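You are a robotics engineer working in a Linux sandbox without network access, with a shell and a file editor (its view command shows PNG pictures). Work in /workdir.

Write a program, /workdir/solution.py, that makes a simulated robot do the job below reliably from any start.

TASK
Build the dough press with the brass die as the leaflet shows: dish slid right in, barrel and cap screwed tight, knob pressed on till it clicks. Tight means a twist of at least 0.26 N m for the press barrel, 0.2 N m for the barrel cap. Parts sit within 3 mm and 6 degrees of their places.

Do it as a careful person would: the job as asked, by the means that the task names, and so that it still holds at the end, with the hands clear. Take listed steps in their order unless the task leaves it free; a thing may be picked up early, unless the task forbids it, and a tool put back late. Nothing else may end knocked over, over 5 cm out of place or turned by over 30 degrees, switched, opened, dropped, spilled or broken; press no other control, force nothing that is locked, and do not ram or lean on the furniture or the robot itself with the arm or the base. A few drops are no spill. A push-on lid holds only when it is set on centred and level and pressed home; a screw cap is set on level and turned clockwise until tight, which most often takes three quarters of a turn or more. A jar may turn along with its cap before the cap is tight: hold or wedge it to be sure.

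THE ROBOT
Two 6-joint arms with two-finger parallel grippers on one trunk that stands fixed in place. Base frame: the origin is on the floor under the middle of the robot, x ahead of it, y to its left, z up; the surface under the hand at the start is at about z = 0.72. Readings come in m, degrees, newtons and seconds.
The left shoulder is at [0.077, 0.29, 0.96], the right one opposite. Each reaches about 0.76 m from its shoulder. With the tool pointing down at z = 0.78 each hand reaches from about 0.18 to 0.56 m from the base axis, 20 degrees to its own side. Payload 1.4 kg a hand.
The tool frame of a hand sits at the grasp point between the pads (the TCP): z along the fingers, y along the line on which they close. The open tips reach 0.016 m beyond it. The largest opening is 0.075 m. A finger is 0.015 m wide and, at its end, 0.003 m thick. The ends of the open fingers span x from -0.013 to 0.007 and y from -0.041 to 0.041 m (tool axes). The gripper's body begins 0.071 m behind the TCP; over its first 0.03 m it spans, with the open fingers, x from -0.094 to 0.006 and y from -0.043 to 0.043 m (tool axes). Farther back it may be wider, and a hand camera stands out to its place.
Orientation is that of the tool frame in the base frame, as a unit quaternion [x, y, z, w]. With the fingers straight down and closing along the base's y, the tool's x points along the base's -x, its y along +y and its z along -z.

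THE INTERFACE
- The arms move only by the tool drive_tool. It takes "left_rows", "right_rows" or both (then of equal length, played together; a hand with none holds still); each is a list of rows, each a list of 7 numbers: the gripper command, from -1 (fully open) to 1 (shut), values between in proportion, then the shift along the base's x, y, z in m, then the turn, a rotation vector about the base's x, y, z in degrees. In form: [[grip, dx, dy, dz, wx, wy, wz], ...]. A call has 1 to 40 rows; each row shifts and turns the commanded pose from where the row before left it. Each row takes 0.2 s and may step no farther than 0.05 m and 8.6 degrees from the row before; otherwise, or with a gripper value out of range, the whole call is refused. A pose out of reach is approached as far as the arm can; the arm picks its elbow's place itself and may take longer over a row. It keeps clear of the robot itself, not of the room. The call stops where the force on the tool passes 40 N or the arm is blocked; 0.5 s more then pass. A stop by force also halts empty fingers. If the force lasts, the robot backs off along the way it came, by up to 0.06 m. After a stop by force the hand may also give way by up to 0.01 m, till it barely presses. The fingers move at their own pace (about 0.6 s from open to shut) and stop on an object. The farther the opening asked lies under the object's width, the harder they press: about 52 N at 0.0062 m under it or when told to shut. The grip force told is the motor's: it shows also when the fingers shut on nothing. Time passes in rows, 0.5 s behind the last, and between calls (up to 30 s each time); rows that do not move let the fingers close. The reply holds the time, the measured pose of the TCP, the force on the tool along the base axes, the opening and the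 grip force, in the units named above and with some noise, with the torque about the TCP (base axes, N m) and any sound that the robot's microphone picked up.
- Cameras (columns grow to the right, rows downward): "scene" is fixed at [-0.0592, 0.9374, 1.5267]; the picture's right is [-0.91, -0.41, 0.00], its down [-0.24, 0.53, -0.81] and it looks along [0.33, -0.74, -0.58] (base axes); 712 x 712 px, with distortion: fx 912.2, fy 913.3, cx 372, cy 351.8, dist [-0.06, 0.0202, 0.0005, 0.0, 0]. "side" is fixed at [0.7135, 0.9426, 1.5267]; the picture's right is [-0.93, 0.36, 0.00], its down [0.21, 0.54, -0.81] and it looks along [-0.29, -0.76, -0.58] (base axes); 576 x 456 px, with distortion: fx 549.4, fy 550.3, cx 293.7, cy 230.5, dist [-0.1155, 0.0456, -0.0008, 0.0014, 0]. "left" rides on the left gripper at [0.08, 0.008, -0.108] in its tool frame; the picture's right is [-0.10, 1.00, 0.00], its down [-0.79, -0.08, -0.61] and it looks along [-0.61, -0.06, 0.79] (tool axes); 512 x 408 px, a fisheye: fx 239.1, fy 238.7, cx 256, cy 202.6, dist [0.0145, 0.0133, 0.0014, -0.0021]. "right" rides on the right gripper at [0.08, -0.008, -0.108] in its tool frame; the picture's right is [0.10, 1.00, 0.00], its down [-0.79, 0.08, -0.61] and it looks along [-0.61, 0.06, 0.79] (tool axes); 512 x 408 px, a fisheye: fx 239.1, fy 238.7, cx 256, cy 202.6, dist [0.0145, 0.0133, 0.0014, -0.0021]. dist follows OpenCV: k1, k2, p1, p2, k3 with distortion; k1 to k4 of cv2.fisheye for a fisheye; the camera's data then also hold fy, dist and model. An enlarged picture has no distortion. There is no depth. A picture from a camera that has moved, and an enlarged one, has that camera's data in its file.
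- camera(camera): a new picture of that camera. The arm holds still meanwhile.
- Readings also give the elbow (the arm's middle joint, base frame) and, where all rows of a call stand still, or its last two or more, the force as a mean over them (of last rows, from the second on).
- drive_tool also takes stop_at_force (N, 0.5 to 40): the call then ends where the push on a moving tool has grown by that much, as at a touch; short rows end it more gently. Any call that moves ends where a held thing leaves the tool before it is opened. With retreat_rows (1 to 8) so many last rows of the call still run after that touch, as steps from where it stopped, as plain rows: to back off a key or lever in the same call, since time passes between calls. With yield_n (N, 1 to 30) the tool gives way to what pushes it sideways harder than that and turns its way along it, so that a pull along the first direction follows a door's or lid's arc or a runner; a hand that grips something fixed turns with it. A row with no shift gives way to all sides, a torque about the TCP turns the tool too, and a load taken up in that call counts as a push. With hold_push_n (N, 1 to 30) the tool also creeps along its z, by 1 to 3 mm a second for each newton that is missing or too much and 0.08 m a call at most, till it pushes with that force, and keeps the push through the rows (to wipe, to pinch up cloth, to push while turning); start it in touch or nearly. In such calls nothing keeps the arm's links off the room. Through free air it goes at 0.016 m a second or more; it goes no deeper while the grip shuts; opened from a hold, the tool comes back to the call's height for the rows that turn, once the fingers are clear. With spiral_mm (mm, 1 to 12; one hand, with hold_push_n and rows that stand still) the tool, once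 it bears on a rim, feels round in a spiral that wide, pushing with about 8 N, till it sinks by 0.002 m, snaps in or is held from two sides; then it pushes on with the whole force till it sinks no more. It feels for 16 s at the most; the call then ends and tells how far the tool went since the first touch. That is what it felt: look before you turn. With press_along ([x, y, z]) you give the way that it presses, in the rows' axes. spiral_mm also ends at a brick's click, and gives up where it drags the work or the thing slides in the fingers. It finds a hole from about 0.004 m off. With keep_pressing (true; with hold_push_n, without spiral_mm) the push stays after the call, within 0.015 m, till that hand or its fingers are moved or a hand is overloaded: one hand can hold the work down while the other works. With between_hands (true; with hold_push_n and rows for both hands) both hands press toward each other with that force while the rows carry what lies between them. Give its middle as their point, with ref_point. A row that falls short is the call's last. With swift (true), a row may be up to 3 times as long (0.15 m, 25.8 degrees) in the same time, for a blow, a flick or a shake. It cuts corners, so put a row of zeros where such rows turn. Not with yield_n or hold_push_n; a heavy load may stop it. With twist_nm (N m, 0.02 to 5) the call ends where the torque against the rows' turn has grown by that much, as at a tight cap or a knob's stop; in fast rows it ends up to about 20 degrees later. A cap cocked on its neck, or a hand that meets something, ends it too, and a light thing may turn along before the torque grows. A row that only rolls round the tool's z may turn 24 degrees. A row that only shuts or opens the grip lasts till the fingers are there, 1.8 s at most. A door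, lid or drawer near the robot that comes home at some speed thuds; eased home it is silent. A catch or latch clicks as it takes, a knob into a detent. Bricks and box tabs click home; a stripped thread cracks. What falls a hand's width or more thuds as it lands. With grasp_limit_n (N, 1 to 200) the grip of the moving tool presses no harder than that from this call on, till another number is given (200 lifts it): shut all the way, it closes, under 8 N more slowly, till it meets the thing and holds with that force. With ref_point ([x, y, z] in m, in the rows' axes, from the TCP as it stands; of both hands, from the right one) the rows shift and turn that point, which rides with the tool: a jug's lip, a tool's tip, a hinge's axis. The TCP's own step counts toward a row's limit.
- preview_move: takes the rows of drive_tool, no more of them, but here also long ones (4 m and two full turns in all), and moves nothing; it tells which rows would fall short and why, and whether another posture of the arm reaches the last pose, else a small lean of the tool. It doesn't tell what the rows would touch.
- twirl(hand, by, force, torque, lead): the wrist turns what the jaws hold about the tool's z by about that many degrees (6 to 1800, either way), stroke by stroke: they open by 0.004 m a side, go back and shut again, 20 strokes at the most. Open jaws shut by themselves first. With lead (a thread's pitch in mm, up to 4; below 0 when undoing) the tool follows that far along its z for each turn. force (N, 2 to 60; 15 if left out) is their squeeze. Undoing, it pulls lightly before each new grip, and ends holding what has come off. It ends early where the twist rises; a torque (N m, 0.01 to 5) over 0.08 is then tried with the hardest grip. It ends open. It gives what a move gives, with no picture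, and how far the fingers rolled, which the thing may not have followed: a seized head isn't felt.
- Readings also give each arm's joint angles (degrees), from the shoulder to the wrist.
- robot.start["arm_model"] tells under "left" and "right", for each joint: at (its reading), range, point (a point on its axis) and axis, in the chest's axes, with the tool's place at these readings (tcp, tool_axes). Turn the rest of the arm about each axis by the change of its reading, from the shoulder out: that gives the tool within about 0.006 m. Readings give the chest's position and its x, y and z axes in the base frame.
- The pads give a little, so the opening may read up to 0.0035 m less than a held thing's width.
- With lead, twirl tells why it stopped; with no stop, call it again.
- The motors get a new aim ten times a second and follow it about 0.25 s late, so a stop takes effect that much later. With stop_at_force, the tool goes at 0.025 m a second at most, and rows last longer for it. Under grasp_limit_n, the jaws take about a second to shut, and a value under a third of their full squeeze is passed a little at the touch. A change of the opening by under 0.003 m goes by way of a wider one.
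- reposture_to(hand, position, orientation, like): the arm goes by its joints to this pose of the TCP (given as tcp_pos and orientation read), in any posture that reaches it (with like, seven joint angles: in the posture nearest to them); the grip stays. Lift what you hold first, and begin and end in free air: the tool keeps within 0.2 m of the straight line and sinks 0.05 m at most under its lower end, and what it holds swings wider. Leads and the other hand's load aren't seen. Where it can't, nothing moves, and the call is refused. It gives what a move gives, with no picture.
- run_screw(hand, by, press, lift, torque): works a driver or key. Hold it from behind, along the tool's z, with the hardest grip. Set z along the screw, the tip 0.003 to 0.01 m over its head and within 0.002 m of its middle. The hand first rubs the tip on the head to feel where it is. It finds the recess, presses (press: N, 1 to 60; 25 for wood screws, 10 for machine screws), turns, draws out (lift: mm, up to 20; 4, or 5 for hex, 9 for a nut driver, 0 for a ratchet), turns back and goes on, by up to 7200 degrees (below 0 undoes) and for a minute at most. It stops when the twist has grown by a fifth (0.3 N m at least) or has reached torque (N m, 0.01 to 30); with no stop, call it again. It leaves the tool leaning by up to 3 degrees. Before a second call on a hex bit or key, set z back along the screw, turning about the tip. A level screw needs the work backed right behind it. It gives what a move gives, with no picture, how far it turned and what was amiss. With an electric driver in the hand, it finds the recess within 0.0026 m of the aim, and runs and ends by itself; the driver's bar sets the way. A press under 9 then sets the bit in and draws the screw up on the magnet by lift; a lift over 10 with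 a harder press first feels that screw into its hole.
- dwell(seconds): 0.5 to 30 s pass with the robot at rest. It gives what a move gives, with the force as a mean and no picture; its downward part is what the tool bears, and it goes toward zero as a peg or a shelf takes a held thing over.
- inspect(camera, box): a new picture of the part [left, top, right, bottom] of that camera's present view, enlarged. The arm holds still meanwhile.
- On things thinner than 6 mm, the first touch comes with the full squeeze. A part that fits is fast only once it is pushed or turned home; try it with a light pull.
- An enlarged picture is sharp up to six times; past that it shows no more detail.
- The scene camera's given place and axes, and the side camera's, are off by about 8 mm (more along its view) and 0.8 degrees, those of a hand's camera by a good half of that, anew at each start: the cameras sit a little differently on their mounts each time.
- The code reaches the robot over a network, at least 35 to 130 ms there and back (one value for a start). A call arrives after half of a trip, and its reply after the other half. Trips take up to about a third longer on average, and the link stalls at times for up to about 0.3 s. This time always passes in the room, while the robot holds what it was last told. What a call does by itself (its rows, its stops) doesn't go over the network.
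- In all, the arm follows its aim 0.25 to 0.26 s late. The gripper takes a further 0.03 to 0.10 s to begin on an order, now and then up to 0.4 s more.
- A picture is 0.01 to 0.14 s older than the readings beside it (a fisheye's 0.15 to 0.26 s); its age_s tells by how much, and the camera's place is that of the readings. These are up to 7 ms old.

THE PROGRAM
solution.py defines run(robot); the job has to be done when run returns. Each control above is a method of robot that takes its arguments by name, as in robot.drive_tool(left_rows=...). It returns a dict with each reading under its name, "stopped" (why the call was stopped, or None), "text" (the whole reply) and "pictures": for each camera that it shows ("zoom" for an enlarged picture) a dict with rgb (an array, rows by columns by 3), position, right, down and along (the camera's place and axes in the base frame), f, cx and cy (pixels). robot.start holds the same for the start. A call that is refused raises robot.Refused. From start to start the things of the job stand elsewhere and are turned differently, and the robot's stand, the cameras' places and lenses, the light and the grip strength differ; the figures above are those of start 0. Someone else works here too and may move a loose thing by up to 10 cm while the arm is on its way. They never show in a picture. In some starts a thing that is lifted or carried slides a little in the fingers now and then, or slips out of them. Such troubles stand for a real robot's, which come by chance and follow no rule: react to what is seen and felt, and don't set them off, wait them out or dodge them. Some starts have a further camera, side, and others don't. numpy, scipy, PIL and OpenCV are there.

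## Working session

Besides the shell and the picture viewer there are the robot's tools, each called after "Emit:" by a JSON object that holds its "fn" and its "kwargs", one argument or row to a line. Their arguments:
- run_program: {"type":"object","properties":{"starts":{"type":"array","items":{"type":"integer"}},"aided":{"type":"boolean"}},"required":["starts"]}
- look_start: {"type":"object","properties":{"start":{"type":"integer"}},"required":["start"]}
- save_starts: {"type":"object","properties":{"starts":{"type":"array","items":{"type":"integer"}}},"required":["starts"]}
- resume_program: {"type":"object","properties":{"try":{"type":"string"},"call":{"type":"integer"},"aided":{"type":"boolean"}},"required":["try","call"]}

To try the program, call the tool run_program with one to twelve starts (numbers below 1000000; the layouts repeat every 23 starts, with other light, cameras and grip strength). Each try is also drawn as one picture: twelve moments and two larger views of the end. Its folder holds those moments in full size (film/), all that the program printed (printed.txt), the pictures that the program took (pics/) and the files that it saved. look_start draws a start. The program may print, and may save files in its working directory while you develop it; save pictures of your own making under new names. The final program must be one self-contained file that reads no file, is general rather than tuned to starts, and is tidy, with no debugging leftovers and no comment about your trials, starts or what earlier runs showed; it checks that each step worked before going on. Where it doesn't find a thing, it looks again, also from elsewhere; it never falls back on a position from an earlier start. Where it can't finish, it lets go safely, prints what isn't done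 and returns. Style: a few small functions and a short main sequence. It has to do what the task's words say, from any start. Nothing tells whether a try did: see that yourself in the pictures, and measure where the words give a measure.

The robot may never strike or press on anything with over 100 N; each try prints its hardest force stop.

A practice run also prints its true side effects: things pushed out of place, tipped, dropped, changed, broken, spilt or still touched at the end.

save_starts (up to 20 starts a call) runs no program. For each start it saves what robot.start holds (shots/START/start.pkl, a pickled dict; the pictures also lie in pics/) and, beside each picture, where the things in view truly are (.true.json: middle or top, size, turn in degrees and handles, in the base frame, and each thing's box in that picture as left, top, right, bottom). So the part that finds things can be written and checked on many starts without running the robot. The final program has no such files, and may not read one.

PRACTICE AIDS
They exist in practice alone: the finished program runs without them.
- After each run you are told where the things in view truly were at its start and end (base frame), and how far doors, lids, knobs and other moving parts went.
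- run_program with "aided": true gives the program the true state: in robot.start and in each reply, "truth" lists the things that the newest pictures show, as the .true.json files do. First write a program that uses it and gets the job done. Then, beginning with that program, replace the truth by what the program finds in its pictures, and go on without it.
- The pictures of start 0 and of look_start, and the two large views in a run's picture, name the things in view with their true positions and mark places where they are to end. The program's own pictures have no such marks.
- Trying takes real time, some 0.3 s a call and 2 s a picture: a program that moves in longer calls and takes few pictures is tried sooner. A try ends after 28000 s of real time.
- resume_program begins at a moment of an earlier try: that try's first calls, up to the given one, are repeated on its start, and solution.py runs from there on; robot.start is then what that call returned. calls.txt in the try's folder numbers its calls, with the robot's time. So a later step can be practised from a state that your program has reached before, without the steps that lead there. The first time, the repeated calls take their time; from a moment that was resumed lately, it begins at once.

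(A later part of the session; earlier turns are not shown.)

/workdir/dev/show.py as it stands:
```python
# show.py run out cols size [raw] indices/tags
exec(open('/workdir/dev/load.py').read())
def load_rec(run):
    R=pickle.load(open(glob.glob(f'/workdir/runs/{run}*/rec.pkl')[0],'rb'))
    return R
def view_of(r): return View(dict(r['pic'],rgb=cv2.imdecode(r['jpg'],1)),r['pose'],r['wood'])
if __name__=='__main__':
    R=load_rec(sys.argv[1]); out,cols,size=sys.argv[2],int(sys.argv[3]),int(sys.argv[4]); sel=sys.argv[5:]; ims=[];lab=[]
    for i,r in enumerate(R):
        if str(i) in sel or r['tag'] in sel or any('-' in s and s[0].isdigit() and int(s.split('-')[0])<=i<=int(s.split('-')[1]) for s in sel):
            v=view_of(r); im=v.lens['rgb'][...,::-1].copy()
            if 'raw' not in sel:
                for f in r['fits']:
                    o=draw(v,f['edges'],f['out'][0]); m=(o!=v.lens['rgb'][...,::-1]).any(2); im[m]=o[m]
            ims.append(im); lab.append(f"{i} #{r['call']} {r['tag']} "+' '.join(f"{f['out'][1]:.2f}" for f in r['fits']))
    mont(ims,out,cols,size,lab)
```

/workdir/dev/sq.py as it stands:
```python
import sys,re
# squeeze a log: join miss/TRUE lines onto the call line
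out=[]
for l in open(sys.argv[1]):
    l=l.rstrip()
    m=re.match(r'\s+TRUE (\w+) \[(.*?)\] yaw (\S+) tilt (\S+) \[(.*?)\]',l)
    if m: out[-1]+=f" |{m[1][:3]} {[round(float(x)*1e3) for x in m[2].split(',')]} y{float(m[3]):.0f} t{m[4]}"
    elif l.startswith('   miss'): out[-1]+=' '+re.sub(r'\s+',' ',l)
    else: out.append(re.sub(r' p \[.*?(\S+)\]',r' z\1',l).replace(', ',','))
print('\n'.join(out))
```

Emit:
{"fn": "resume_program", "kwargs": {
  "try": "011_start0",
  "call": 339,
  "aided": true
}}

```text
start 0: the program ran to its end; ended at 537 s after 141 calls; force stops 0; side effects: dp barrel is still touched; dp knob is still touched; picture: runs/012_start0/film.png
truly, at the start (base frame, m): press stand middle [0.41, 0.062, 0.762], turned -89.0 degrees; catch dish middle [0.378, -0.179, 0.729], turned -71.0 degrees; stick die middle [0.332, 0.186, 0.726], turned -84.0 degrees; press gasket middle [0.314, 0.278, 0.734], turned -88.0 degrees; press plunger middle [0.485, -0.315, 0.787], turned 14.0 degrees; press barrel middle [0.429, 0.187, 0.774], turned 23.0 degrees; barrel cap middle [0.339, -0.072, 0.728], turned 1.0 degrees; palm knob middle [0.447, 0.324, 0.732], turned 130.0 degrees; gasket rest middle [0.314, 0.278, 0.726], turned -88.0 degrees; blue tray left inner wall middle [0.42, -0.388, 0.721], turned to 0.0 degrees (shut 90.0, open 0.0); noodle die middle [0.34, 0.345, 0.726], turned -90.0 degrees; blue tray left wall top middle [0.42, -0.415, 0.721], turned to 0.0 degrees (shut 90.0, open 0.0); blue tray left front ear middle [0.331, -0.441, 0.721], turned to 0.0 degrees (shut 90.0, open 0.0); blue tray left outer wall middle [0.42, -0.443, 0.721], turned to 0.0 degrees (shut 90.0, open 0.0); leaflet middle [0.659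, 0.001, 0.853], turned -99.0 degrees; egg middle [0.707, -0.103, 1.076], turned 17.0 degrees
truly, at the end (base frame, m): press stand middle [0.409, 0.065, 0.762], turned -94.0 degrees; catch dish middle [0.378, -0.179, 0.729], turned -71.0 degrees; press plunger middle [0.524, -0.055, 0.732], turned -3.0 degrees; press barrel middle [0.414, 0.064, 0.85], turned -12.0 degrees; barrel cap middle [0.339, -0.072, 0.728], turned 1.0 degrees; palm knob middle [0.418, 0.052, 0.916], turned 79.0 degrees; leaflet middle [0.659, 0.001, 0.853], turned -99.0 degrees; blue tray left front ear middle [0.331, -0.441, 0.721], turned to 0.0 degrees (shut 90.0, open 0.0); gasket rest middle [0.314, 0.278, 0.726], turned -88.0 degrees; blue tray front wall middle [0.329, -0.57, 0.721], turned to 0.0 degrees (shut 90.0, open 0.0); blue tray left wall top middle [0.42, -0.415, 0.721], turned to 0.0 degrees (shut 90.0, open 0.0); blue tray left outer wall middle [0.42, -0.443, 0.721], turned to 0.0 degrees (shut 90.0, open 0.0); blue tray left inner wall middle [0.42, -0.388, 0.721], turned to 0.0 degrees (shut 90.0, open 0.0); blue tray middle [0.42, -0.57, 0.721], turned -90.0 degrees; noodle die middle [0.34, 0.345, 0.726], turned -90.0 degrees; side plate middle [0.715, -0.1, 1.06], turned 90.0 degrees
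truly, parts that move: blue tray left inner wall turns from 90 (shut) to 0 (open) degrees: 0 at the start, 0 to 0 on the way, 0 at the end; blue tray left wall top turns from 90 (shut) to 0 (open) degrees: 0 at the start, 0 to 0 on the way, 0 at the end; blue tray left front ear turns from 90 (shut) to 0 (open) degrees: 0 at the start, 0 to 0 on the way, 0 at the end; blue tray left outer wall turns from 90 (shut) to 0 (open) degrees: 0 at the start, 0 to 0 on the way, 0 at the end; blue tray front wall turns from 90 (shut) to 0 (open) degrees: 0 at the start, 0 to 0 on the way, 0 at the end; blue tray left back ear turns from 90 (shut) to 0 (open) degrees: 0 at the start, 0 to 0 on the way, 0 at the end; blue tray right front ear turns from 90 (shut) to 0 (open) degrees: 0 at the start, 0 to 0 on the way, 0 at the end; blue tray back wall turns from 90 (shut) to 0 (open) degrees: 0 at the start, 0 to 0 on the way, 0 at the end
```

```bash
cd /workdir; python3 dev/sq.py runs/012_start0/log.txt | grep -vE '^#.*gap [0-9.]+ 0\.[0-9]$' | cut -c1-250
```

```text
== stand
   pic 0 fit stand share 0.39 moved [-1.52  0.82 -0.57 -0.02  0.07 -4.83] at [404.36  66.51 719.43]
plan plunger right 1.48814740441258 35 -6.538300202631343 41.78489732067605
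== find plunger
   pic 1 fit plunger share 0.79 moved [ 2.92 -1.37 -4.57 -0.03  0.14  0.01] at [ 483.8  -312.67  715.43]
   pic 2 fit plunger share 0.84 moved [-0.24 -0.84  0.32 -0.06  0.08  0.  ] at [ 483.56 -313.51  715.75]
miss [-0.24 -0.5  -0.54  0.12 -0.05 -0.  ]
#352 404.6 r n3 {'grasp_limit_n': 50} z830.8 F [-0.6,-0.1,-0.4] T [0.05,0.0,0.02] gap 11.0 52.0
grip True
== held plunger
   pic 3 fit plunger share 0.79 moved [-0.92  0.64  1.13  0.35  0.38 -0.31] at [ 483.12 -312.91  716.71] |plu [485, -317, 788] y14 t1
#354 406.1 r n4  z848.7 F [3.1,1.3,-0.3] T [0.0,-0.02,-0.01] gap 11.0 52.0
   pic 4 fit plunger share 0.78 moved [-1.02  0.53  1.25  0.21  0.61 -0.27] at [ 475.68 -313.01  734.31] |plu [479, -316, 805] y14 t1
== over plunger
#356 410.7 r n19  z1034.6 F [-2.4,-1.5,-2.9] T [-0.02,-0.03,-0.02] gap 11.0 52.0
#357 411.7 r n2  z1033.1 F [1.5,0.9,-0.5] T [0.04,0.02,0.0] gap 11.0 51.7
#358 412.6 r n2  z1032.4 F [0.3,-0.6,-0.1] T [0.01,-0.03,0.02] gap 11.0 52.2
   pic 5 fit plunger share 0.38 moved [-0.89 -0.55  1.33 -0.16 -0.7  -0.02] at [408.54  66.2  917.71]
   believed [409.43  66.76 916.38] [409.35  66.21 720.  ] |plu [411, 62, 985] y62 t0 |bar [414, 64, 850] y-12 t0 |plu [411, 62, 985] y62 t0
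#360 413.7 r n2  z1024.3 F [-0.4,-0.3,-0.9] T [0.01,-0.01,0.0] gap 11.0 51.7
#361 414.8 r n2  z1021.2 F [-2.5,-2.7,-2.0] T [-0.01,-0.05,-0.01] gap 11.0 51.4
#362 415.7 r n2  z1024.5 F [-1.4,-0.9,-1.6] T [0.01,0.01,-0.02] gap 11.0 52.1
#363 416.8 r n2  z1024.3 F [2.1,3.6,1.8] T [-0.06,0.02,0.05] gap 11.0 52.6
   pic 6 fit plunger share 0.45 moved [-0.51  0.02  0.57  0.29 -0.97  0.02] at [408.7   65.49 908.77]
   believed [409.2   65.47 908.19] [409.35  66.21 720.  ] |plu [410, 62, 977] y63 t1 |bar [414, 64, 850] y-12 t0 |plu [410, 62, 977] y63 t1
CHECKPOINT over_plunger call 365
== down plunger
#366 418.0 r n2  z1021.5 F [1.3,0.7,0.4] T [-0.05,0.03,0.0] gap 11.0 52.1  miss 185 [-0.36 0.6 0.41 -0.05 0.16 0.14]
#367 418.9 r n2  z1018.6 F [1.8,1.6,1.3] T [-0.05,-0.02,-0.03] gap 11.0 51.8  miss 182 [-0.31 -0.02 0.49 0.12 0.11 -0.08]
#368 419.9 r n2  z1018.4 F [1.0,1.6,1.6] T [-0.07,0.08,-0.01] gap 11.0 51.6  miss 179 [-1.3 0.04 3.28 0.06 -0.15 0.05]
#369 421.1 r n3  z1018.5 F [2.8,4.4,4.9] T [-0.15,0.19,-0.01] gap 11.0 52.1  miss 176 [-1.83 0.33 6.36 0.51 -0.41 0.13] |plu [410, 62, 972] y63 t0 |sta [409, 65, 762] y-94 t0
CHECKPOINT down_plunger call 370
#372 424.3 r n5  z1046.2 F [0.1,0.6,-0.6] T [0.05,0.01,-0.02] gap 25.0 0.0 |plu [456, 91, 929] y70 t57 |sta [409, 65, 762] y-94 t0
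CHECKPOINT done_plunger call 373
plan cap left 0.5892598340464171 20 -58.26476797975277 -29.138550637280225
== find cap
#375 431.5 l n22  z940.0 F [0.6,1.7,1.7] T [-0.04,0.05,-0.05] gap 74.7 0.0  left hand out of reach,approached as far as the arm can: row 6 (row 6: the arm would meet the robot's body; short by 0.007 m and 1.0 degrees)
   pic 10 fit cap share 0.83 moved [-1.85  0.33 -2.44  0.17  0.1  -0.  ] at [333.03 -67.97 717.56]
#377 432.4 l n37  z940.1 F [0.6,0.4,0.6] T [0.01,-0.01,-0.02] gap 74.7 0.0  left hand out of reach,approached as far as the arm can: row 1 (row 1: the arm would meet the robot's body; short by 0.012 m and 1.0 degrees)
#378 433.2 l n13  z940.0 F [1.0,1.0,-0.4] T [-0.04,-0.01,-0.04] gap 74.7 0.0  left hand out of reach,approached as far as the arm can: row 1 (row 1: the arm would meet the robot's body; short by 0.028 m and 3.0 degrees)
#379 433.9 l n13  z940.0 F [0.2,0.7,0.1] T [-0.01,0.0,0.01] gap 74.7 0.1  left hand out of reach,approached as far as the arm can: row 1 (row 1: the arm would meet the robot's body; short by 0.028 m and 3.0 degrees)
#380 434.7 l n13  z940.0 F [-0.9,0.8,0.5] T [0.0,-0.04,-0.04] gap 74.7 0.0  left hand out of reach,approached as far as the arm can: row 1 (row 1: the arm would meet the robot's body; short by 0.03 m and 3.0 degrees)
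#381 435.5 l n13  z940.0 F [-0.3,-0.3,1.0] T [-0.02,0.01,-0.01] gap 74.7 0.1  left hand out of reach,approached as far as the arm can: row 1 (row 1: the arm would meet the robot's body; short by 0.03 m and 3.0 degrees)
   pic 11 fit cap share 0.93 moved [ 0.09 -1.47 -1.37  0.08  0.05 -0.  ] at [333.11 -69.45 716.19]
#383 436.4 l n38  z940.0 F [0.1,0.9,0.9] T [-0.01,0.03,-0.01] gap 74.7 0.1  left hand out of reach,approached as far as the arm can: row 1 (row 1: the arm would meet the robot's body; short by 0.012 m and 1.0 degrees)
#384 437.2 l n13  z939.9 F [0.3,0.2,-0.3] T [-0.04,0.01,0.03] gap 74.7 0.1  left hand out of reach,approached as far as the arm can: row 1 (row 1: the arm would meet the robot's body; short by 0.03 m and 3.0 degrees)
#385 437.9 l n13  z939.9 F [0.4,0.3,0.9] T [0.0,0.04,-0.02] gap 74.7 0.0  left hand out of reach,approached as far as the arm can: row 1 (row 1: the arm would meet the robot's body; short by 0.029 m and 3.0 degrees)
#386 438.7 l n13  z939.9 F [0.5,1.0,0.5] T [-0.03,0.0,-0.03] gap 74.7 0.1  left hand out of reach,approached as far as the arm can: row 1 (row 1: the arm would meet the robot's body; short by 0.03 m and 3.0 degrees)
#387 439.5 l n13  z939.9 F [0.1,1.0,0.2] T [-0.02,0.04,0.0] gap 74.7 0.1  left hand out of reach,approached as far as the arm can: row 1 (row 1: the arm would meet the robot's body; short by 0.03 m and 3.0 degrees)
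miss [-131.57  359.01  202.45    3.49    6.96   44.68]
#388 441.0 l n3 {'grasp_limit_n': 50} z939.5 F [1.3,0.3,0.4] T [-0.03,0.0,0.01] gap 0.0 38.0
grip False
== held cap
   pic 12 fit cap share 0.00 moved [0. 0. 0. 0. 0. 0.] at [405.26 238.95 708.21] |cap [339, -72, 728] y1 t0
#390 442.5 l n4  z961.9 F [-0.5,0.8,-0.5] T [0.02,0.0,0.02] gap 0.0 37.8
   pic 13 fit cap share 0.00 moved [0. 0. 0. 0. 0. 0.] at [404.79 239.09 730.21] |cap [339, -72, 728] y1 t0
== over cap
#392 444.7 l n15  z1068.9 F [-1.6,-0.2,-2.6] T [-0.04,0.01,0.02] gap 0.0 38.6  left hand out of reach,approached as far as the arm can: row 7 (row 7: joint 4 at its end (1 is at the shoulder); short by 0.01 m and 1.0 degrees)
#393 445.5 l n6  z1069.5 F [0.5,-0.6,-2.1] T [0.03,-0.01,-0.03] gap 0.0 38.4  left hand out of reach,approached as far as the arm can: row 1 (row 1: joint 4 at its end (1 is at the shoulder); short by 0.025 m and 0.0 degrees)
#394 446.3 l n6  z1070.6 F [0.3,0.0,0.9] T [0.05,0.05,-0.04] gap 0.0 38.3  left hand out of reach,approached as far as the arm can: row 1 (row 1: joint 4 at its end (1 is at the shoulder); short by 0.025 m and 0.0 degrees)
#395 447.0 l n6  z1071.8 F [-0.1,0.3,-0.4] T [-0.02,0.04,-0.01] gap 0.0 37.4  left hand out of reach,approached as far as the arm can: row 1 (row 1: joint 4 at its end (1 is at the shoulder); short by 0.023 m and 0.0 degrees)
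#396 447.8 l n6  z1072.2 F [0.1,1.3,-0.5] T [-0.01,-0.01,0.0] gap 0.0 37.4  left hand out of reach,approached as far as the arm can: row 1 (row 1: joint 4 at its end (1 is at the shoulder); short by 0.023 m and 0.0 degrees)
   pic 14 fit cap share 0.00 moved [0. 0. 0. 0. 0. 0.] at [412.78 158.51 842.68]
   believed [412.78 158.51 842.68] [409.35  66.21 720.  ] |cap [339, -72, 728] y1 t0 |bar [414, 64, 850] y-12 t0 |plu [456, 91, 929] y70 t57
#398 448.7 l n5  z1073.6 F [0.4,0.7,-0.4] T [-0.08,-0.07,-0.01] gap 0.0 38.0  left hand out of reach,approached as far as the arm can: row 1 (row 1: joint 4 at its end (1 is at the shoulder); short by 0.027 m and 0.0 degrees)
#399 449.4 l n5  z1073.7 F [-0.3,-0.1,0.5] T [0.01,0.02,0.05] gap 0.0 37.7  left hand out of reach,approached as far as the arm can: row 1 (row 1: joint 4 at its end (1 is at the shoulder); short by 0.027 m and 0.0 degrees)
#400 450.2 l n5  z1074.9 F [0.2,0.5,-1.1] T [-0.03,-0.04,-0.03] gap 0.0 37.7  left hand out of reach,approached as far as the arm can: row 1 (row 1: joint 4 at its end (1 is at the shoulder); short by 0.028 m and 0.0 degrees)
#401 451.0 l n5  z1075.4 F [-0.1,0.9,-0.8] T [-0.01,-0.05,-0.05] gap 0.0 37.8  left hand out of reach,approached as far as the arm can: row 1 (row 1: joint 4 at its end (1 is at the shoulder); short by 0.026 m and 0.0 degrees)
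   pic 15 fit cap share 0.00 moved [ 0.  0.  0. -0.  0.  0.] at [414.9  151.41 846.88]
   believed [414.9  151.41 846.88] [409.35  66.21 720.  ] |cap [339, -72, 728] y1 t0 |bar [414, 64, 850] y-12 t0 |plu [456, 91, 929] y70 t57
CHECKPOINT over_cap call 403
== down cap
#404 452.2 l n36  z1075.9 F [0.4,0.3,-0.4] T [0.04,0.02,-0.03] gap 0.0 37.9  left hand out of reach,approached as far as the arm can: row 2 (row 2: joint 4 at its end (1 is at the shoulder); short by 0.006 m and 0.0 degrees)  miss 229.5 [ 3.34 85.94 
#405 453.2 l n35  z1077.7 F [0.0,1.4,-0.3] T [0.0,0.01,-0.03] gap 0.0 37.9  left hand out of reach,approached as far as the arm can: row 2 (row 2: joint 4 at its end (1 is at the shoulder); short by 0.006 m and 0.0 degrees)  miss 226.5 [ 4.12 82.04 -
#406 454.2 l n33  z1079.0 F [-0.7,0.3,-0.6] T [0.03,0.0,-0.03] gap 0.0 37.5  left hand out of reach,approached as far as the arm can: row 2 (row 2: joint 4 at its end (1 is at the shoulder); short by 0.006 m and 0.0 degrees)  miss 223.5 [ 5.37 79.2 -
#407 455.1 l n32  z1079.7 F [-0.4,0.8,-1.0] T [-0.01,0.03,-0.03] gap 0.0 37.5  left hand out of reach,approached as far as the arm can: row 2 (row 2: joint 4 at its end (1 is at the shoulder); short by 0.005 m and 0.0 degrees)  miss 220.5 [ 5.81 77.0
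#408 456.1 l n31  z1081.0 F [-0.2,0.0,-0.4] T [0.0,-0.06,0.0] gap 0.0 38.0  left hand out of reach,approached as far as the arm can: row 2 (row 2: joint 4 at its end (1 is at the shoulder); short by 0.005 m and 0.0 degrees)  miss 217.5 [ 6.15 74.23 -
#409 457.1 l n30  z1082.6 F [0.0,0.8,0.1] T [-0.02,-0.02,-0.01] gap 0.0 37.9  left hand out of reach,approached as far as the arm can: row 2 (row 2: joint 4 at its end (1 is at the shoulder); short by 0.005 m and 0.0 degrees)  miss 214.5 [ 5.8 70.1 -
#410 458.1 l n28  z1083.8 F [-0.6,0.7,-1.8] T [-0.02,-0.05,-0.06] gap 0.0 37.8  left hand out of reach,approached as far as the arm can: row 2 (row 2: joint 4 at its end (1 is at the shoulder); short by 0.006 m and 0.0 degrees)  miss 211.5 [ 7.24 67.
#411 459.1 l n26  z1084.1 F [0.1,0.6,-1.2] T [0.0,0.0,0.02] gap 0.0 38.3  left hand out of reach,approached as far as the arm can: row 2 (row 2: joint 4 at its end (1 is at the shoulder); short by 0.005 m and 0.0 degrees)  miss 201.5 [ 6.58 66.42 -68
#412 460.1 l n24  z1084.3 F [-0.4,-0.3,-1.1] T [-0.05,-0.02,-0.03] gap 0.0 37.8  left hand out of reach,approached as far as the arm can: row 2 (row 2: joint 4 at its end (1 is at the shoulder); short by 0.005 m and 0.0 degrees)  miss 191.5 [ 7.26 62
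#413 461.0 l n22  z1085.8 F [0.0,0.4,-0.5] T [-0.02,0.01,-0.04] gap 0.0 37.6  left hand out of reach,approached as far as the arm can: row 2 (row 2: joint 4 at its end (1 is at the shoulder); short by 0.006 m and 0.0 degrees)  miss 188.5 [ 7.21 61. -
#414 462.0 l n21  z1086.1 F [-0.5,0.5,-0.1] T [-0.01,0.0,-0.03] gap 0.0 37.7  left hand out of reach,approached as far as the arm can: row 2 (row 2: joint 4 at its end (1 is at the shoulder); short by 0.005 m and 0.0 degrees)  miss 185.5 [ 6.55 57.23
#415 463.0 l n20  z1086.6 F [0.6,0.9,-0.8] T [-0.01,-0.02,-0.03] gap 0.0 38.1  left hand out of reach,approached as far as the arm can: row 2 (row 2: joint 4 at its end (1 is at the shoulder); short by 0.005 m and 1.0 degrees)  miss 182.5 [ 7.01 53.5
#416 464.0 l n19  z1087.7 F [-1.9,2.6,-3.6] T [-0.01,0.03,-0.04] gap 0.0 37.9  left hand out of reach,approached as far as the arm can: row 2 (row 2: joint 4 at its end (1 is at the shoulder); short by 0.005 m and 1.0 degrees)  miss 179.5 [ 7.61 50.0
#417 464.9 l n18  z1088.2 F [-0.4,0.2,0.3] T [0.05,0.0,0.06] gap 0.0 37.7  left hand out of reach,approached as far as the arm can: row 2 (row 2: joint 4 at its end (1 is at the shoulder); short by 0.005 m and 1.0 degrees)  miss 176.5 [ 7.32 48.29 -3
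#418 465.9 l n17  z1088.7 F [0.4,0.4,-0.8] T [0.02,0.0,-0.03] gap 0.0 37.6  left hand out of reach,approached as far as the arm can: row 2 (row 2: joint 4 at its end (1 is at the shoulder); short by 0.005 m and 1.0 degrees)  miss 173.5 [ 7.27 44.88 -
#419 466.9 l n15  z1089.0 F [-0.4,1.5,-1.0] T [-0.03,0.02,-0.04] gap 0.0 37.8  left hand out of reach,approached as far as the arm can: row 2 (row 2: joint 4 at its end (1 is at the shoulder); short by 0.005 m and 1.0 degrees)  miss 170.5 [ 7.32 41.5
#420 467.9 l n14  z1087.9 F [0.3,0.4,0.0] T [-0.03,-0.01,-0.01] gap 0.0 37.6  left hand out of reach,approached as far as the arm can: row 2 (row 2: joint 4 at its end (1 is at the shoulder); short by 0.005 m and 1.0 degrees)  miss 167.5 [ 6.23 38.42
CHECKPOINT down_cap call 421
z 146.03928463015416 15.26982221676293
#422 470.7 l n24 {'twist_nm': 0.3} z1085.4 F [-2.9,-0.8,-3.5] T [0.06,-0.06,0.05] gap 0.0 37.5  left hand out of reach,approached as far as the arm can: row 11 (row 11: joint 4 at its end (1 is at the shoulder); short by 0.008 m and 2.0 degrees) |cap
#427 480.5 l n3 {'grasp_limit_n': 50} z887.5 F [-0.2,-0.2,0.5] T [0.18,0.02,0.05] gap 46.3 51.5  heard: thud
#428 481.5 l n27 {'twist_nm': 0.3} z887.7 F [0.1,-0.6,-0.2] T [-0.05,0.11,-0.07] gap 46.3 52.2 STOP stopped in row 3 (left hand): the torque grew by the amount asked; the commanded pose is now the measured one stopped in row 3 (left hand): the torque
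#430 482.7 l n3  z887.6 F [0.7,0.2,0.1] T [0.01,0.04,-0.01] gap 46.3 52.1
#432 485.4 l n5  z922.4 F [1.0,0.3,0.4] T [-0.04,-0.02,-0.02] gap 60.1 0.0 |cap [339, -72, 728] y1 t0 |sta [409, 65, 762] y-94 t0
CHECKPOINT done_cap call 433
plan knob left 0.4546485260770975 20 9.13758590748903 -39.138550637280225
== find knob
   pic 21 fit knob share 0.29 moved [-4.01  2.83 -1.9  -0.03 -0.03  0.  ] at [438.87 330.53 718.1 ]
   pic 22 fit knob share 0.38 moved [-6.06  2.91 -0.18 -0.03 -0.03  0.  ] at [436.81 330.61 719.82]
miss [ 0.15 -0.59 -0.41  0.18  0.02 -0.01]
#444 500.7 l n3 {'grasp_limit_n': 50} z739.7 F [0.0,-0.4,1.0] T [0.01,0.0,-0.01] gap 40.7 51.3
grip True
== held knob
   pic 23 fit knob share 0.24 moved [ 1.1   0.51 -0.95  1.36 -0.81  0.07] at [437.69 331.27 718.84] |kno [447, 324, 732] y130 t0
#446 502.2 l n4  z759.4 F [-0.8,0.2,-0.8] T [0.0,-0.01,0.01] gap 40.7 52.3
   pic 24 fit knob share 0.28 moved [ 5.41  1.16 -2.57  1.31  0.94  0.01] at [434.35 331.29 736.96] |kno [439, 324, 751] y130 t1
== over knob
#448 507.2 l n21  z981.3 F [2.5,-2.0,0.2] T [-0.01,-0.01,0.04] gap 40.7 52.1
#449 508.1 l n2  z981.4 F [1.5,-0.5,-0.1] T [-0.01,0.0,0.02] gap 40.7 52.1
#450 509.1 l n2  z981.4 F [-1.1,0.7,-1.4] T [0.0,-0.04,-0.01] gap 40.7 51.6
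#451 510.1 l n2  z982.4 F [-2.4,0.8,-1.6] T [-0.01,-0.04,0.0] gap 40.7 52.1
#452 511.0 l n2  z982.5 F [-0.5,0.2,0.8] T [0.01,-0.01,-0.05] gap 40.7 52.0
   pic 25 fit knob share 0.34 moved [ 4.18 -3.4  -2.95  0.9   0.58  0.  ] at [413.5   62.29 959.46]
   believed [409.32  65.7  962.41] [409.35  66.21 720.  ] |kno [416, 60, 974] y83 t1 |bar [414, 64, 850] y-12 t0 |plu [524, -55, 732] y-3 t96
#454 512.1 l n2  z974.2 F [-0.6,-0.1,-0.2] T [0.03,0.0,0.01] gap 40.7 51.9
#455 513.1 l n2  z973.4 F [-0.4,-1.1,-0.1] T [0.03,0.04,-0.02] gap 40.7 52.0
#456 514.0 l n2  z971.1 F [0.2,0.1,0.5] T [0.0,0.05,-0.01] gap 40.7 52.4
#457 515.0 l n2  z969.6 F [1.1,-0.6,-1.0] T [-0.01,-0.03,-0.02] gap 40.7 51.7
   pic 26 fit knob share 0.29 moved [ 4.59 -3.81 -3.07  0.95 -0.05  0.03] at [413.55  61.94 946.43]
   believed [408.97  65.75 949.5 ] [409.35  66.21 720.  ] |kno [415, 60, 961] y83 t1 |bar [414, 64, 850] y-12 t0 |plu [524, -55, 732] y-3 t96
CHECKPOINT over_knob call 459
== down knob
#460 516.2 l n2  z969.5 F [-0.3,0.2,-0.4] T [0.02,-0.02,-0.01] gap 40.7 52.0  miss 229.5 [-0.13 -0.24 -0.09 -0.06 0.18 -0. ]
#461 517.1 l n2  z967.9 F [-3.8,2.5,-2.7] T [-0.03,-0.04,-0.01] gap 40.7 52.0  miss 226.5 [ 0.58 -0.42 1.32 0.16 -0.28 -0.07]
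#462 518.3 l n3  z964.6 F [-0.2,-0.1,-0.5] T [-0.01,0.01,-0.02] gap 40.7 51.8  miss 223.5 [ 0.09 -0.02 1.03 0.25 -0.32 0.12]
#463 519.7 l n3  z959.1 F [-3.4,2.2,-2.1] T [0.03,-0.06,-0.05] gap 40.7 52.2  miss 220.5 [-1.03 0.56 -1.49 -0.02 0.29 -0.06]
#464 520.6 l n2  z959.4 F [0.7,-0.8,0.7] T [0.01,-0.01,0.01] gap 40.7 52.0  miss 217.5 [ 0.28 -0.24 1.77 -0.16 -0.16 -0.11] |kno [416, 60, 951] y83 t1 |sta [409, 65, 762] y-94 t0
CHECKPOINT down_knob call 465
#466 522.9 l n8 {'hold_push_n': 5,'press_along': [0,0,-1]} z936.4 F [-0.7,0.7,0.4] T [0.02,0.03,-0.02] gap 40.7 52.1 |kno [415, 60, 928] y83 t1 |plu [524, -55, 732] y-3 t96
#468 525.1 l n8 {'hold_push_n': 10,'press_along': [0,0,-1]} z923.5 F [0.2,-0.1,9.2] T [-0.04,0.14,0.0] gap 40.7 52.2 |kno [416, 59, 916] y83 t1 |plu [524, -55, 732] y-3 t96
#470 527.4 l n8 {'hold_push_n': 15,'press_along': [0,0,-1]} z922.3 F [-3.7,2.2,11.5] T [-0.05,0.12,-0.04] gap 40.7 51.9 |kno [419, 57, 916] y83 t3 |plu [524, -55, 732] y-3 t96
#472 529.6 l n8 {'hold_push_n': 20,'press_along': [0,0,-1]} z921.4 F [-4.4,3.8,18.7] T [-0.07,0.19,-0.04] gap 40.7 51.9 |kno [420, 56, 916] y83 t4 |plu [524, -55, 732] y-3 t96
#474 531.9 l n8 {'hold_push_n': 25,'press_along': [0,0,-1]} z920.7 F [-5.9,4.9,23.3] T [-0.06,0.25,-0.05] gap 40.7 51.9 |kno [420, 56, 916] y83 t5 |plu [524, -55, 732] y-3 t96
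#476 534.2 l n8 {'hold_push_n': 30,'press_along': [0,0,-1]} z915.7 F [-10.6,6.8,27.0] T [-0.02,0.22,0.01] gap 40.7 52.2 |kno [421, 55, 916] y83 t6 |plu [524, -55, 732] y-3 t96
#479 537.0 l n5  z920.1 F [-5.2,0.0,10.0] T [0.29,-0.2,0.11] gap 54.3 0.1 |kno [418, 52, 916] y79 t11 |sta [409, 65, 762] y-94 t0
CHECKPOINT done_knob call 480
END calls 480 cpu 5
```

```bash
cd /workdir; python3 dev/show.py 012 v/a.png 4 480 1 3 6 7 8 21 23 26; grep -E '^#37[45] ' runs/012_start0/log.txt | cut -c1-150
```

```text
#374 429.7 r n20  p [218.9, -424.0, 986.9] F [-0.5, -0.5, -1.1] T [-0.01, -0.01, 0.01] gap 25.0 0.1  
#375 431.5 l n22  p [207.8, 285.8, 940.0] F [0.6, 1.7, 1.7] T [-0.04, 0.05, -0.05] gap 74.7 0.0  left hand out of reach, approached as far as the arm 
```

View /workdir/v/a.png

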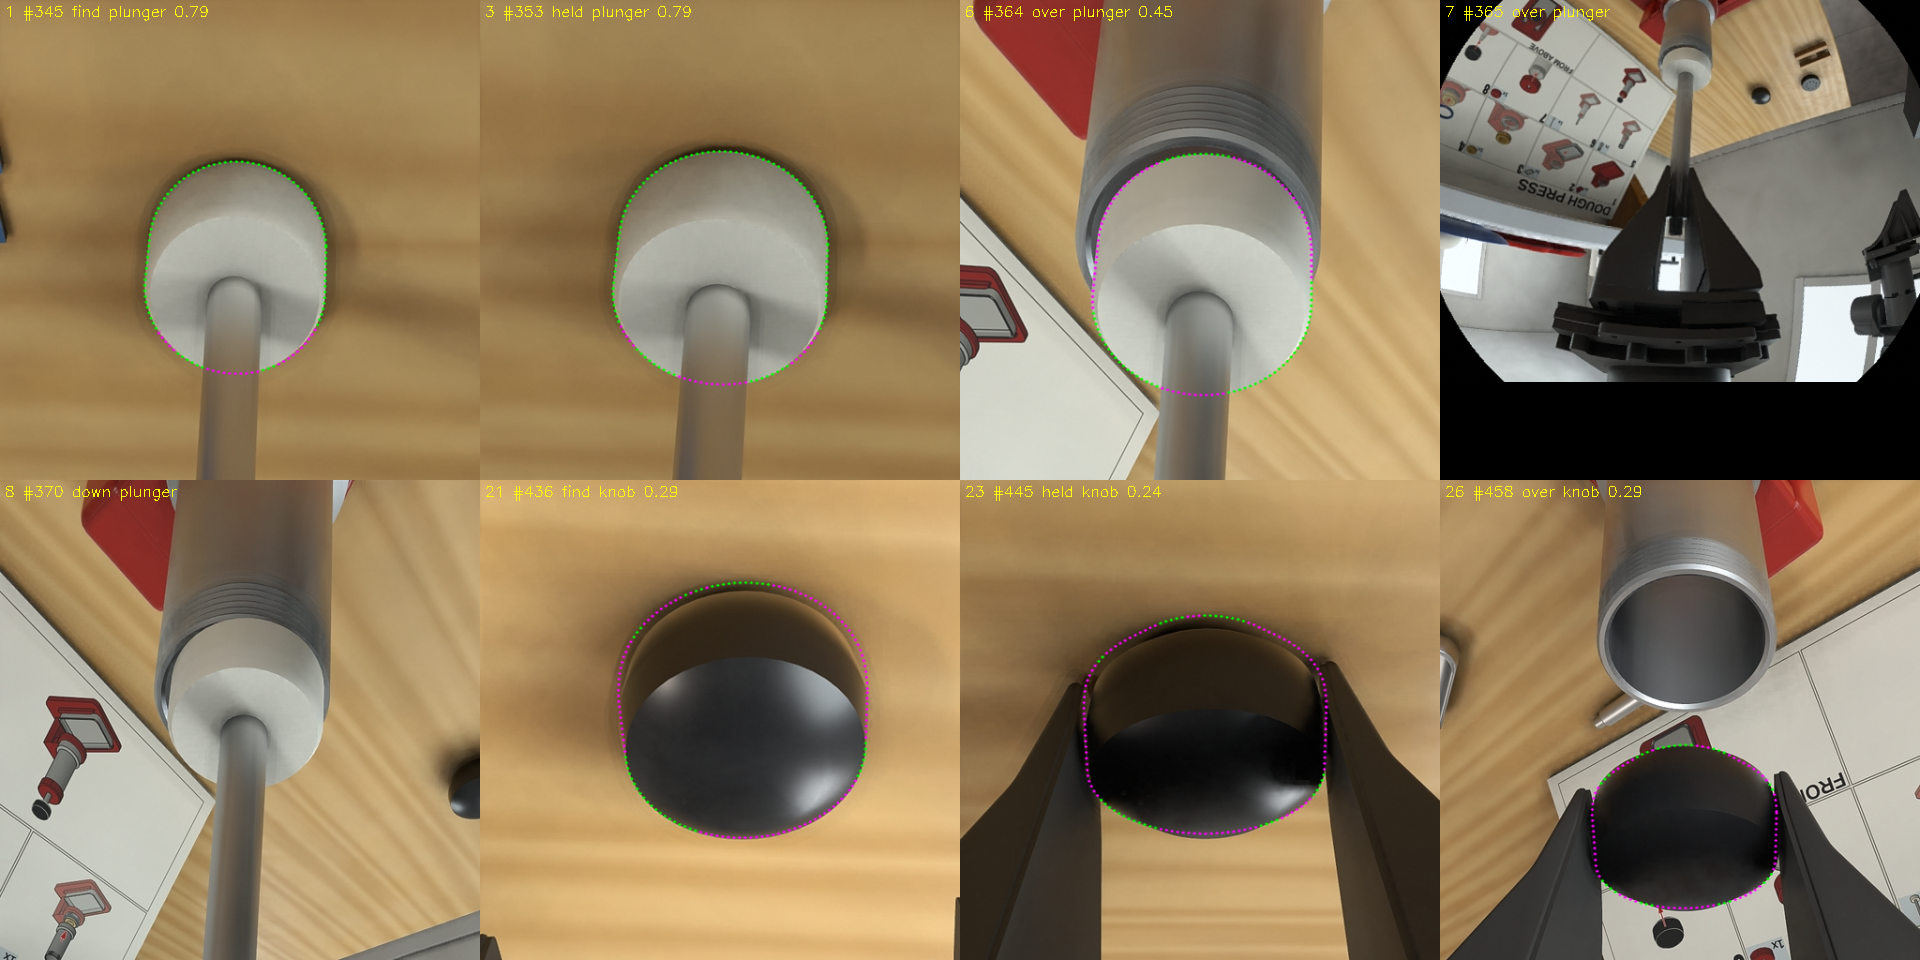

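```bash
cd /workdir && ls && wc -l src/* dev/* && cat src/1_geometry.py src/2_parts.py
```

```text
__pycache__
build.sh
dev
lay.py
pics
runs
shots
solution.py
src
start0
v
   112 src/1_geometry.py
    65 src/2_parts.py
   116 src/3_vision.py
   139 src/4_arm.py
   130 src/5_bench.py
    53 src/6_calibrate.py
    67 dev/base0.py
    31 dev/common.py
    61 dev/dbg.py
    45 dev/dims.py
    51 dev/e1.py
    18 dev/e2.py
    25 dev/e3.py
    40 dev/e4.py
    38 dev/errmodel.py
    36 dev/errmodel2.py
    44 dev/fit0.py
    31 dev/load.py
    13 dev/meas.py
    14 dev/mont.py
    10 dev/plans.py
    20 dev/posefit.py
   878 dev/poses.pkl
    16 dev/show.py
     8 dev/showlog.py
    10 dev/sq.py
    32 dev/standfit.py
    19 dev/t.py
    19 dev/tips.py
    41 dev/tips2.py
    89 dev/vis.py
  2271 total
"""Builds the dough press: dish, brass die, gasket, barrel, plunger, cap and knob, in that order.

The arms' readings are a few degrees off, so each arm is first calibrated by looking at the stand
and at its own fingertips. Every part is then measured in the hand camera before it is gripped, while
it is held over its place, and after it has been let go. Poses are 4 x 4 matrices in metres; shapes
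are written in millimetres, with z counted from a thing's underside.
"""
from dataclasses import dataclass
from itertools import product

import cv2
import numpy as np
from numpy.linalg import inv, norm
from scipy.ndimage import gaussian_filter1d
from scipy.optimize import least_squares
from scipy.spatial.transform import Rotation

MM = 0.001
TABLE = 0.72
UP = np.array([0.0, 0.0, 1.0])


class Trouble(Exception):
    """A step did not work."""


# ---------------------------------------------------------------- geometry

def turn(vector):
    return Rotation.from_rotvec(vector).as_matrix()


def spin(degrees):
    return turn(UP * np.radians(degrees))


def frame(position=(0, 0, 0), rotation=np.eye(3)):
    pose = np.eye(4)
    pose[:3, :3], pose[:3, 3] = rotation, position
    return pose


def apply(pose, points):
    return points @ pose[:3, :3].T + pose[:3, 3]


def shifted(pose, shift):
    return frame(pose[:3, 3] + shift, pose[:3, :3])


def nudged(pose, step):
    """The pose shifted by step[:3] and turned about its own origin by step[3:]."""
    return frame(pose[:3, 3] + step[:3], turn(step[3:]) @ pose[:3, :3])


def offset(pose, base):
    """The step that nudges base to pose."""
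    return np.r_[pose[:3, 3] - base[:3, 3], Rotation.from_matrix(pose[:3, :3] @ base[:3, :3].T).as_rotvec()]


def swung(pose, point, rotation):
    return frame(point - rotation @ point, rotation) @ pose


def heading(vector):
    return np.degrees(np.arctan2(vector[1], vector[0]))


def tilt(pose):
    return np.degrees(np.arccos(min(pose[2, 2], 1)))


def unit(vector):
    return vector / norm(vector)


def ramp(value, low, high):
    return np.clip((value - low) / (high - low), 0, 1)


def tool(yaw, lean):
    """Fingers pointing down, leaned forward towards the heading yaw, closing on a level line."""
    return spin(yaw) @ turn([0, -np.radians(lean), 0]) @ np.diag([-1.0, 1.0, -1.0])


def between(start, goal, pace, turning=6):
    """Poses from start (left out) to goal, at most pace metres and turning degrees apart."""
    step = offset(goal, start)
    count = int(np.ceil(max(norm(step[:3]) / pace, np.degrees(norm(step[3:])) / turning, 1)))
    return [nudged(start, step * (k + 1) / count) for k in range(count)]


def lathe(*profile, size=(0, 0), y=0, count=72):
    """Points on level circles (radius, z); size stretches them into rounded rectangles."""
    angles = (np.arange(count) + 0.5) * 2 * np.pi / count
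    ring = np.c_[np.cos(angles), np.sin(angles), np.zeros(count)]
    return np.vstack([ring * r + np.sign(ring) * [*size, 0] + [0, y, z] for r, z in profile]) * MM


def solid(radius, bottom, top, size=(0, 0), x=0, y=0):
    """An upright cylinder, or with size an upright box with rounded corners."""
    return np.array([x, y, (bottom + top) / 2, *size, (top - bottom) / 2, radius]) * MM


def distance(points, pose, solids):
    """How far each point lies outside the solids, which stand at pose."""
    solids = np.array(solids)
    out = abs(apply(inv(pose), points)[..., None, :] - solids[:, :3]) - solids[:, 3:6]
    side, end = norm(out[..., :2].clip(0), axis=-1) - solids[:, 6], out[..., 2]
    return (np.hypot(side.clip(0), end.clip(0)) + np.maximum(side, end).clip(None, 0)).min(-1)


# ---------------------------------------------------------------- the things

@dataclass
class Thing:
    solids: list        # its bulk, for keeping clear
    edges: list         # (points, colour): outlines that show more of the colour inside than outside
    width: float = 0    # between the pads
    tip: float = 0      # height of the fingertips when it is gripped
    squeeze: float = 0
    rim: float = 0      # height over the table at which it meets the press
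    seat: float = 0     # and at which it ends


NECK = np.array([0, 5 * MM, 0])
THINGS = {
    'stand': Thing(
        [solid(14, 0, 12, (46, 66)), solid(3, 12, 20, (0, 52), 41.5, -11), solid(3, 12, 20, (0, 52), -41.5, -11),
         solid(3, 12, 73, (18.5, 8), y=61), solid(3, 62, 73, (18.5, 25), y=30), solid(33.4, 62, 75, y=5),
         solid(25, 75, 85, y=5)],
        [(lathe((11.5, 0), (14, 2.5), (14, 9.5), (13.3, 11.3), (11.5, 12), size=(46, 66)), 'red'),
         (lathe((3, 10), (3, 72), size=(18.5, 8), y=61.2), 'red'), (lathe((33.4, 62), (33.4, 74.2), y=5), 'red'),
         (lathe((25, 75.2), (25, 84), y=5), '-red'), (lathe((16.9, 81.5), y=5), 'red')]),
    'dish': Thing([solid(12, 0, 18, (25.5, 50.5))], [(lathe((12, 15), (11.5, 17), size=(25.5, 50.5)), 'grey')],
                  2.5, 9.5, 50, 20, 12),
    'die': Thing([solid(20, 0, 12)], [(lathe((19.5, 12)), 'brass'), (lathe((11, 12)), '-brass')], 40, 3.5, 25, 85, 81.5),
    'gasket': Thing([solid(25, 0, 4)], [(lathe((25, 0), (25, 4)), 'blue')], 50, -4, 20, 93.5, 85),
    'barrel': Thing([solid(29, 0, 18), solid(23.6, 0, 108)], [(lathe((23.6, 108)), 'grey'), (lathe((29, 15)), 'grey')],
                    47.2, 45, 50, 93.5, 76),
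    'plunger': Thing([solid(20, 0, 13.5), solid(6, 0, 135)], [(lathe((20, 0.5), (20, 13)), 'grey')], 12, 98, 50, 184, 93.5),
    'cap': Thing([solid(27.5, 0, 17)], [(lathe((27.5, 0), (27.5, 15.5), (25, 17)), 'red')], 55, 3, 50, 228.5, 171),
    'knob': Thing([solid(21, 0, 24)], [(lathe((16, 0), (21, 6), (21, 8), (19.5, 21), (12, 23)), 'dark')],
                  42, 2.5, 50, 228.5, 218.5),
    'noodle die': Thing([solid(20, 0, 12)], [(lathe((20, 0), (20, 11.5)), 'dark')]),
    'rest': Thing([solid(1, 0, 12, (16, 30))], []),
    'leaflet': Thing([solid(1, 0, 14 * k + 7, (209, 5), y=10 * k + 5) for k in range(19)], []),
}
RAILED = -12.5 * MM     # where the dish's middle ends, along the stand
PAD = np.array([6.3, 0, 16]) * MM   # the pads' lowest corner in the tool frame


def finger_edges(opening):
    tip = np.array([[-4.65, 0, 16], [6.3, 0, 16], [6.3, 2.35, 17.2], [6.3, 3.05, 16.5],
                    [-22.9, 0, -6], [6.35, 0, -6], [6.35, 7, -6]]) * MM
    return [((tip + [0, opening / 2, 0]) * [1, side, 1], 'dark') for side in (-1, 1)]


def hand_balls(opening):
    """The gripper and its camera as balls (x, y, z, radius) in the tool frame."""
    balls = [(x, side * (opening / MM / 2 + radius), z, radius)
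             for z, back, radius in ((14.5, -5, 1.5), (10, -9, 2), (4, -14, 2.7), (-6, -23, 3.5), (-18, -33, 6),
                                     (-32, -43, 8), (-47, -56, 10), (-64, -94, 12))
             for x in np.linspace(back + radius, 6.3 - radius, 4) for side in (-1, 1)]
    balls += [(x, y, -88, 18) for x in (-76, -44, -12) for y in (-28, 0, 28)]
    balls += [(-43, 0, z, 38) for z in (-125, -165, -205)]
    balls += [(87, 0, -117, 26), (52, 0, -130, 12), (20, 0, -140, 12)]
    return np.array(balls) * MM


def skin(name):
    """A thing's surface as balls without radius."""
    points = np.vstack([lathe((r, z - h), (r, z), (r, z + h), size=(sx, sy), count=12)
                        for _, _, z, sx, sy, h, r in np.array(THINGS[name].solids) / MM])
    return np.c_[points, np.zeros(len(points))]
```

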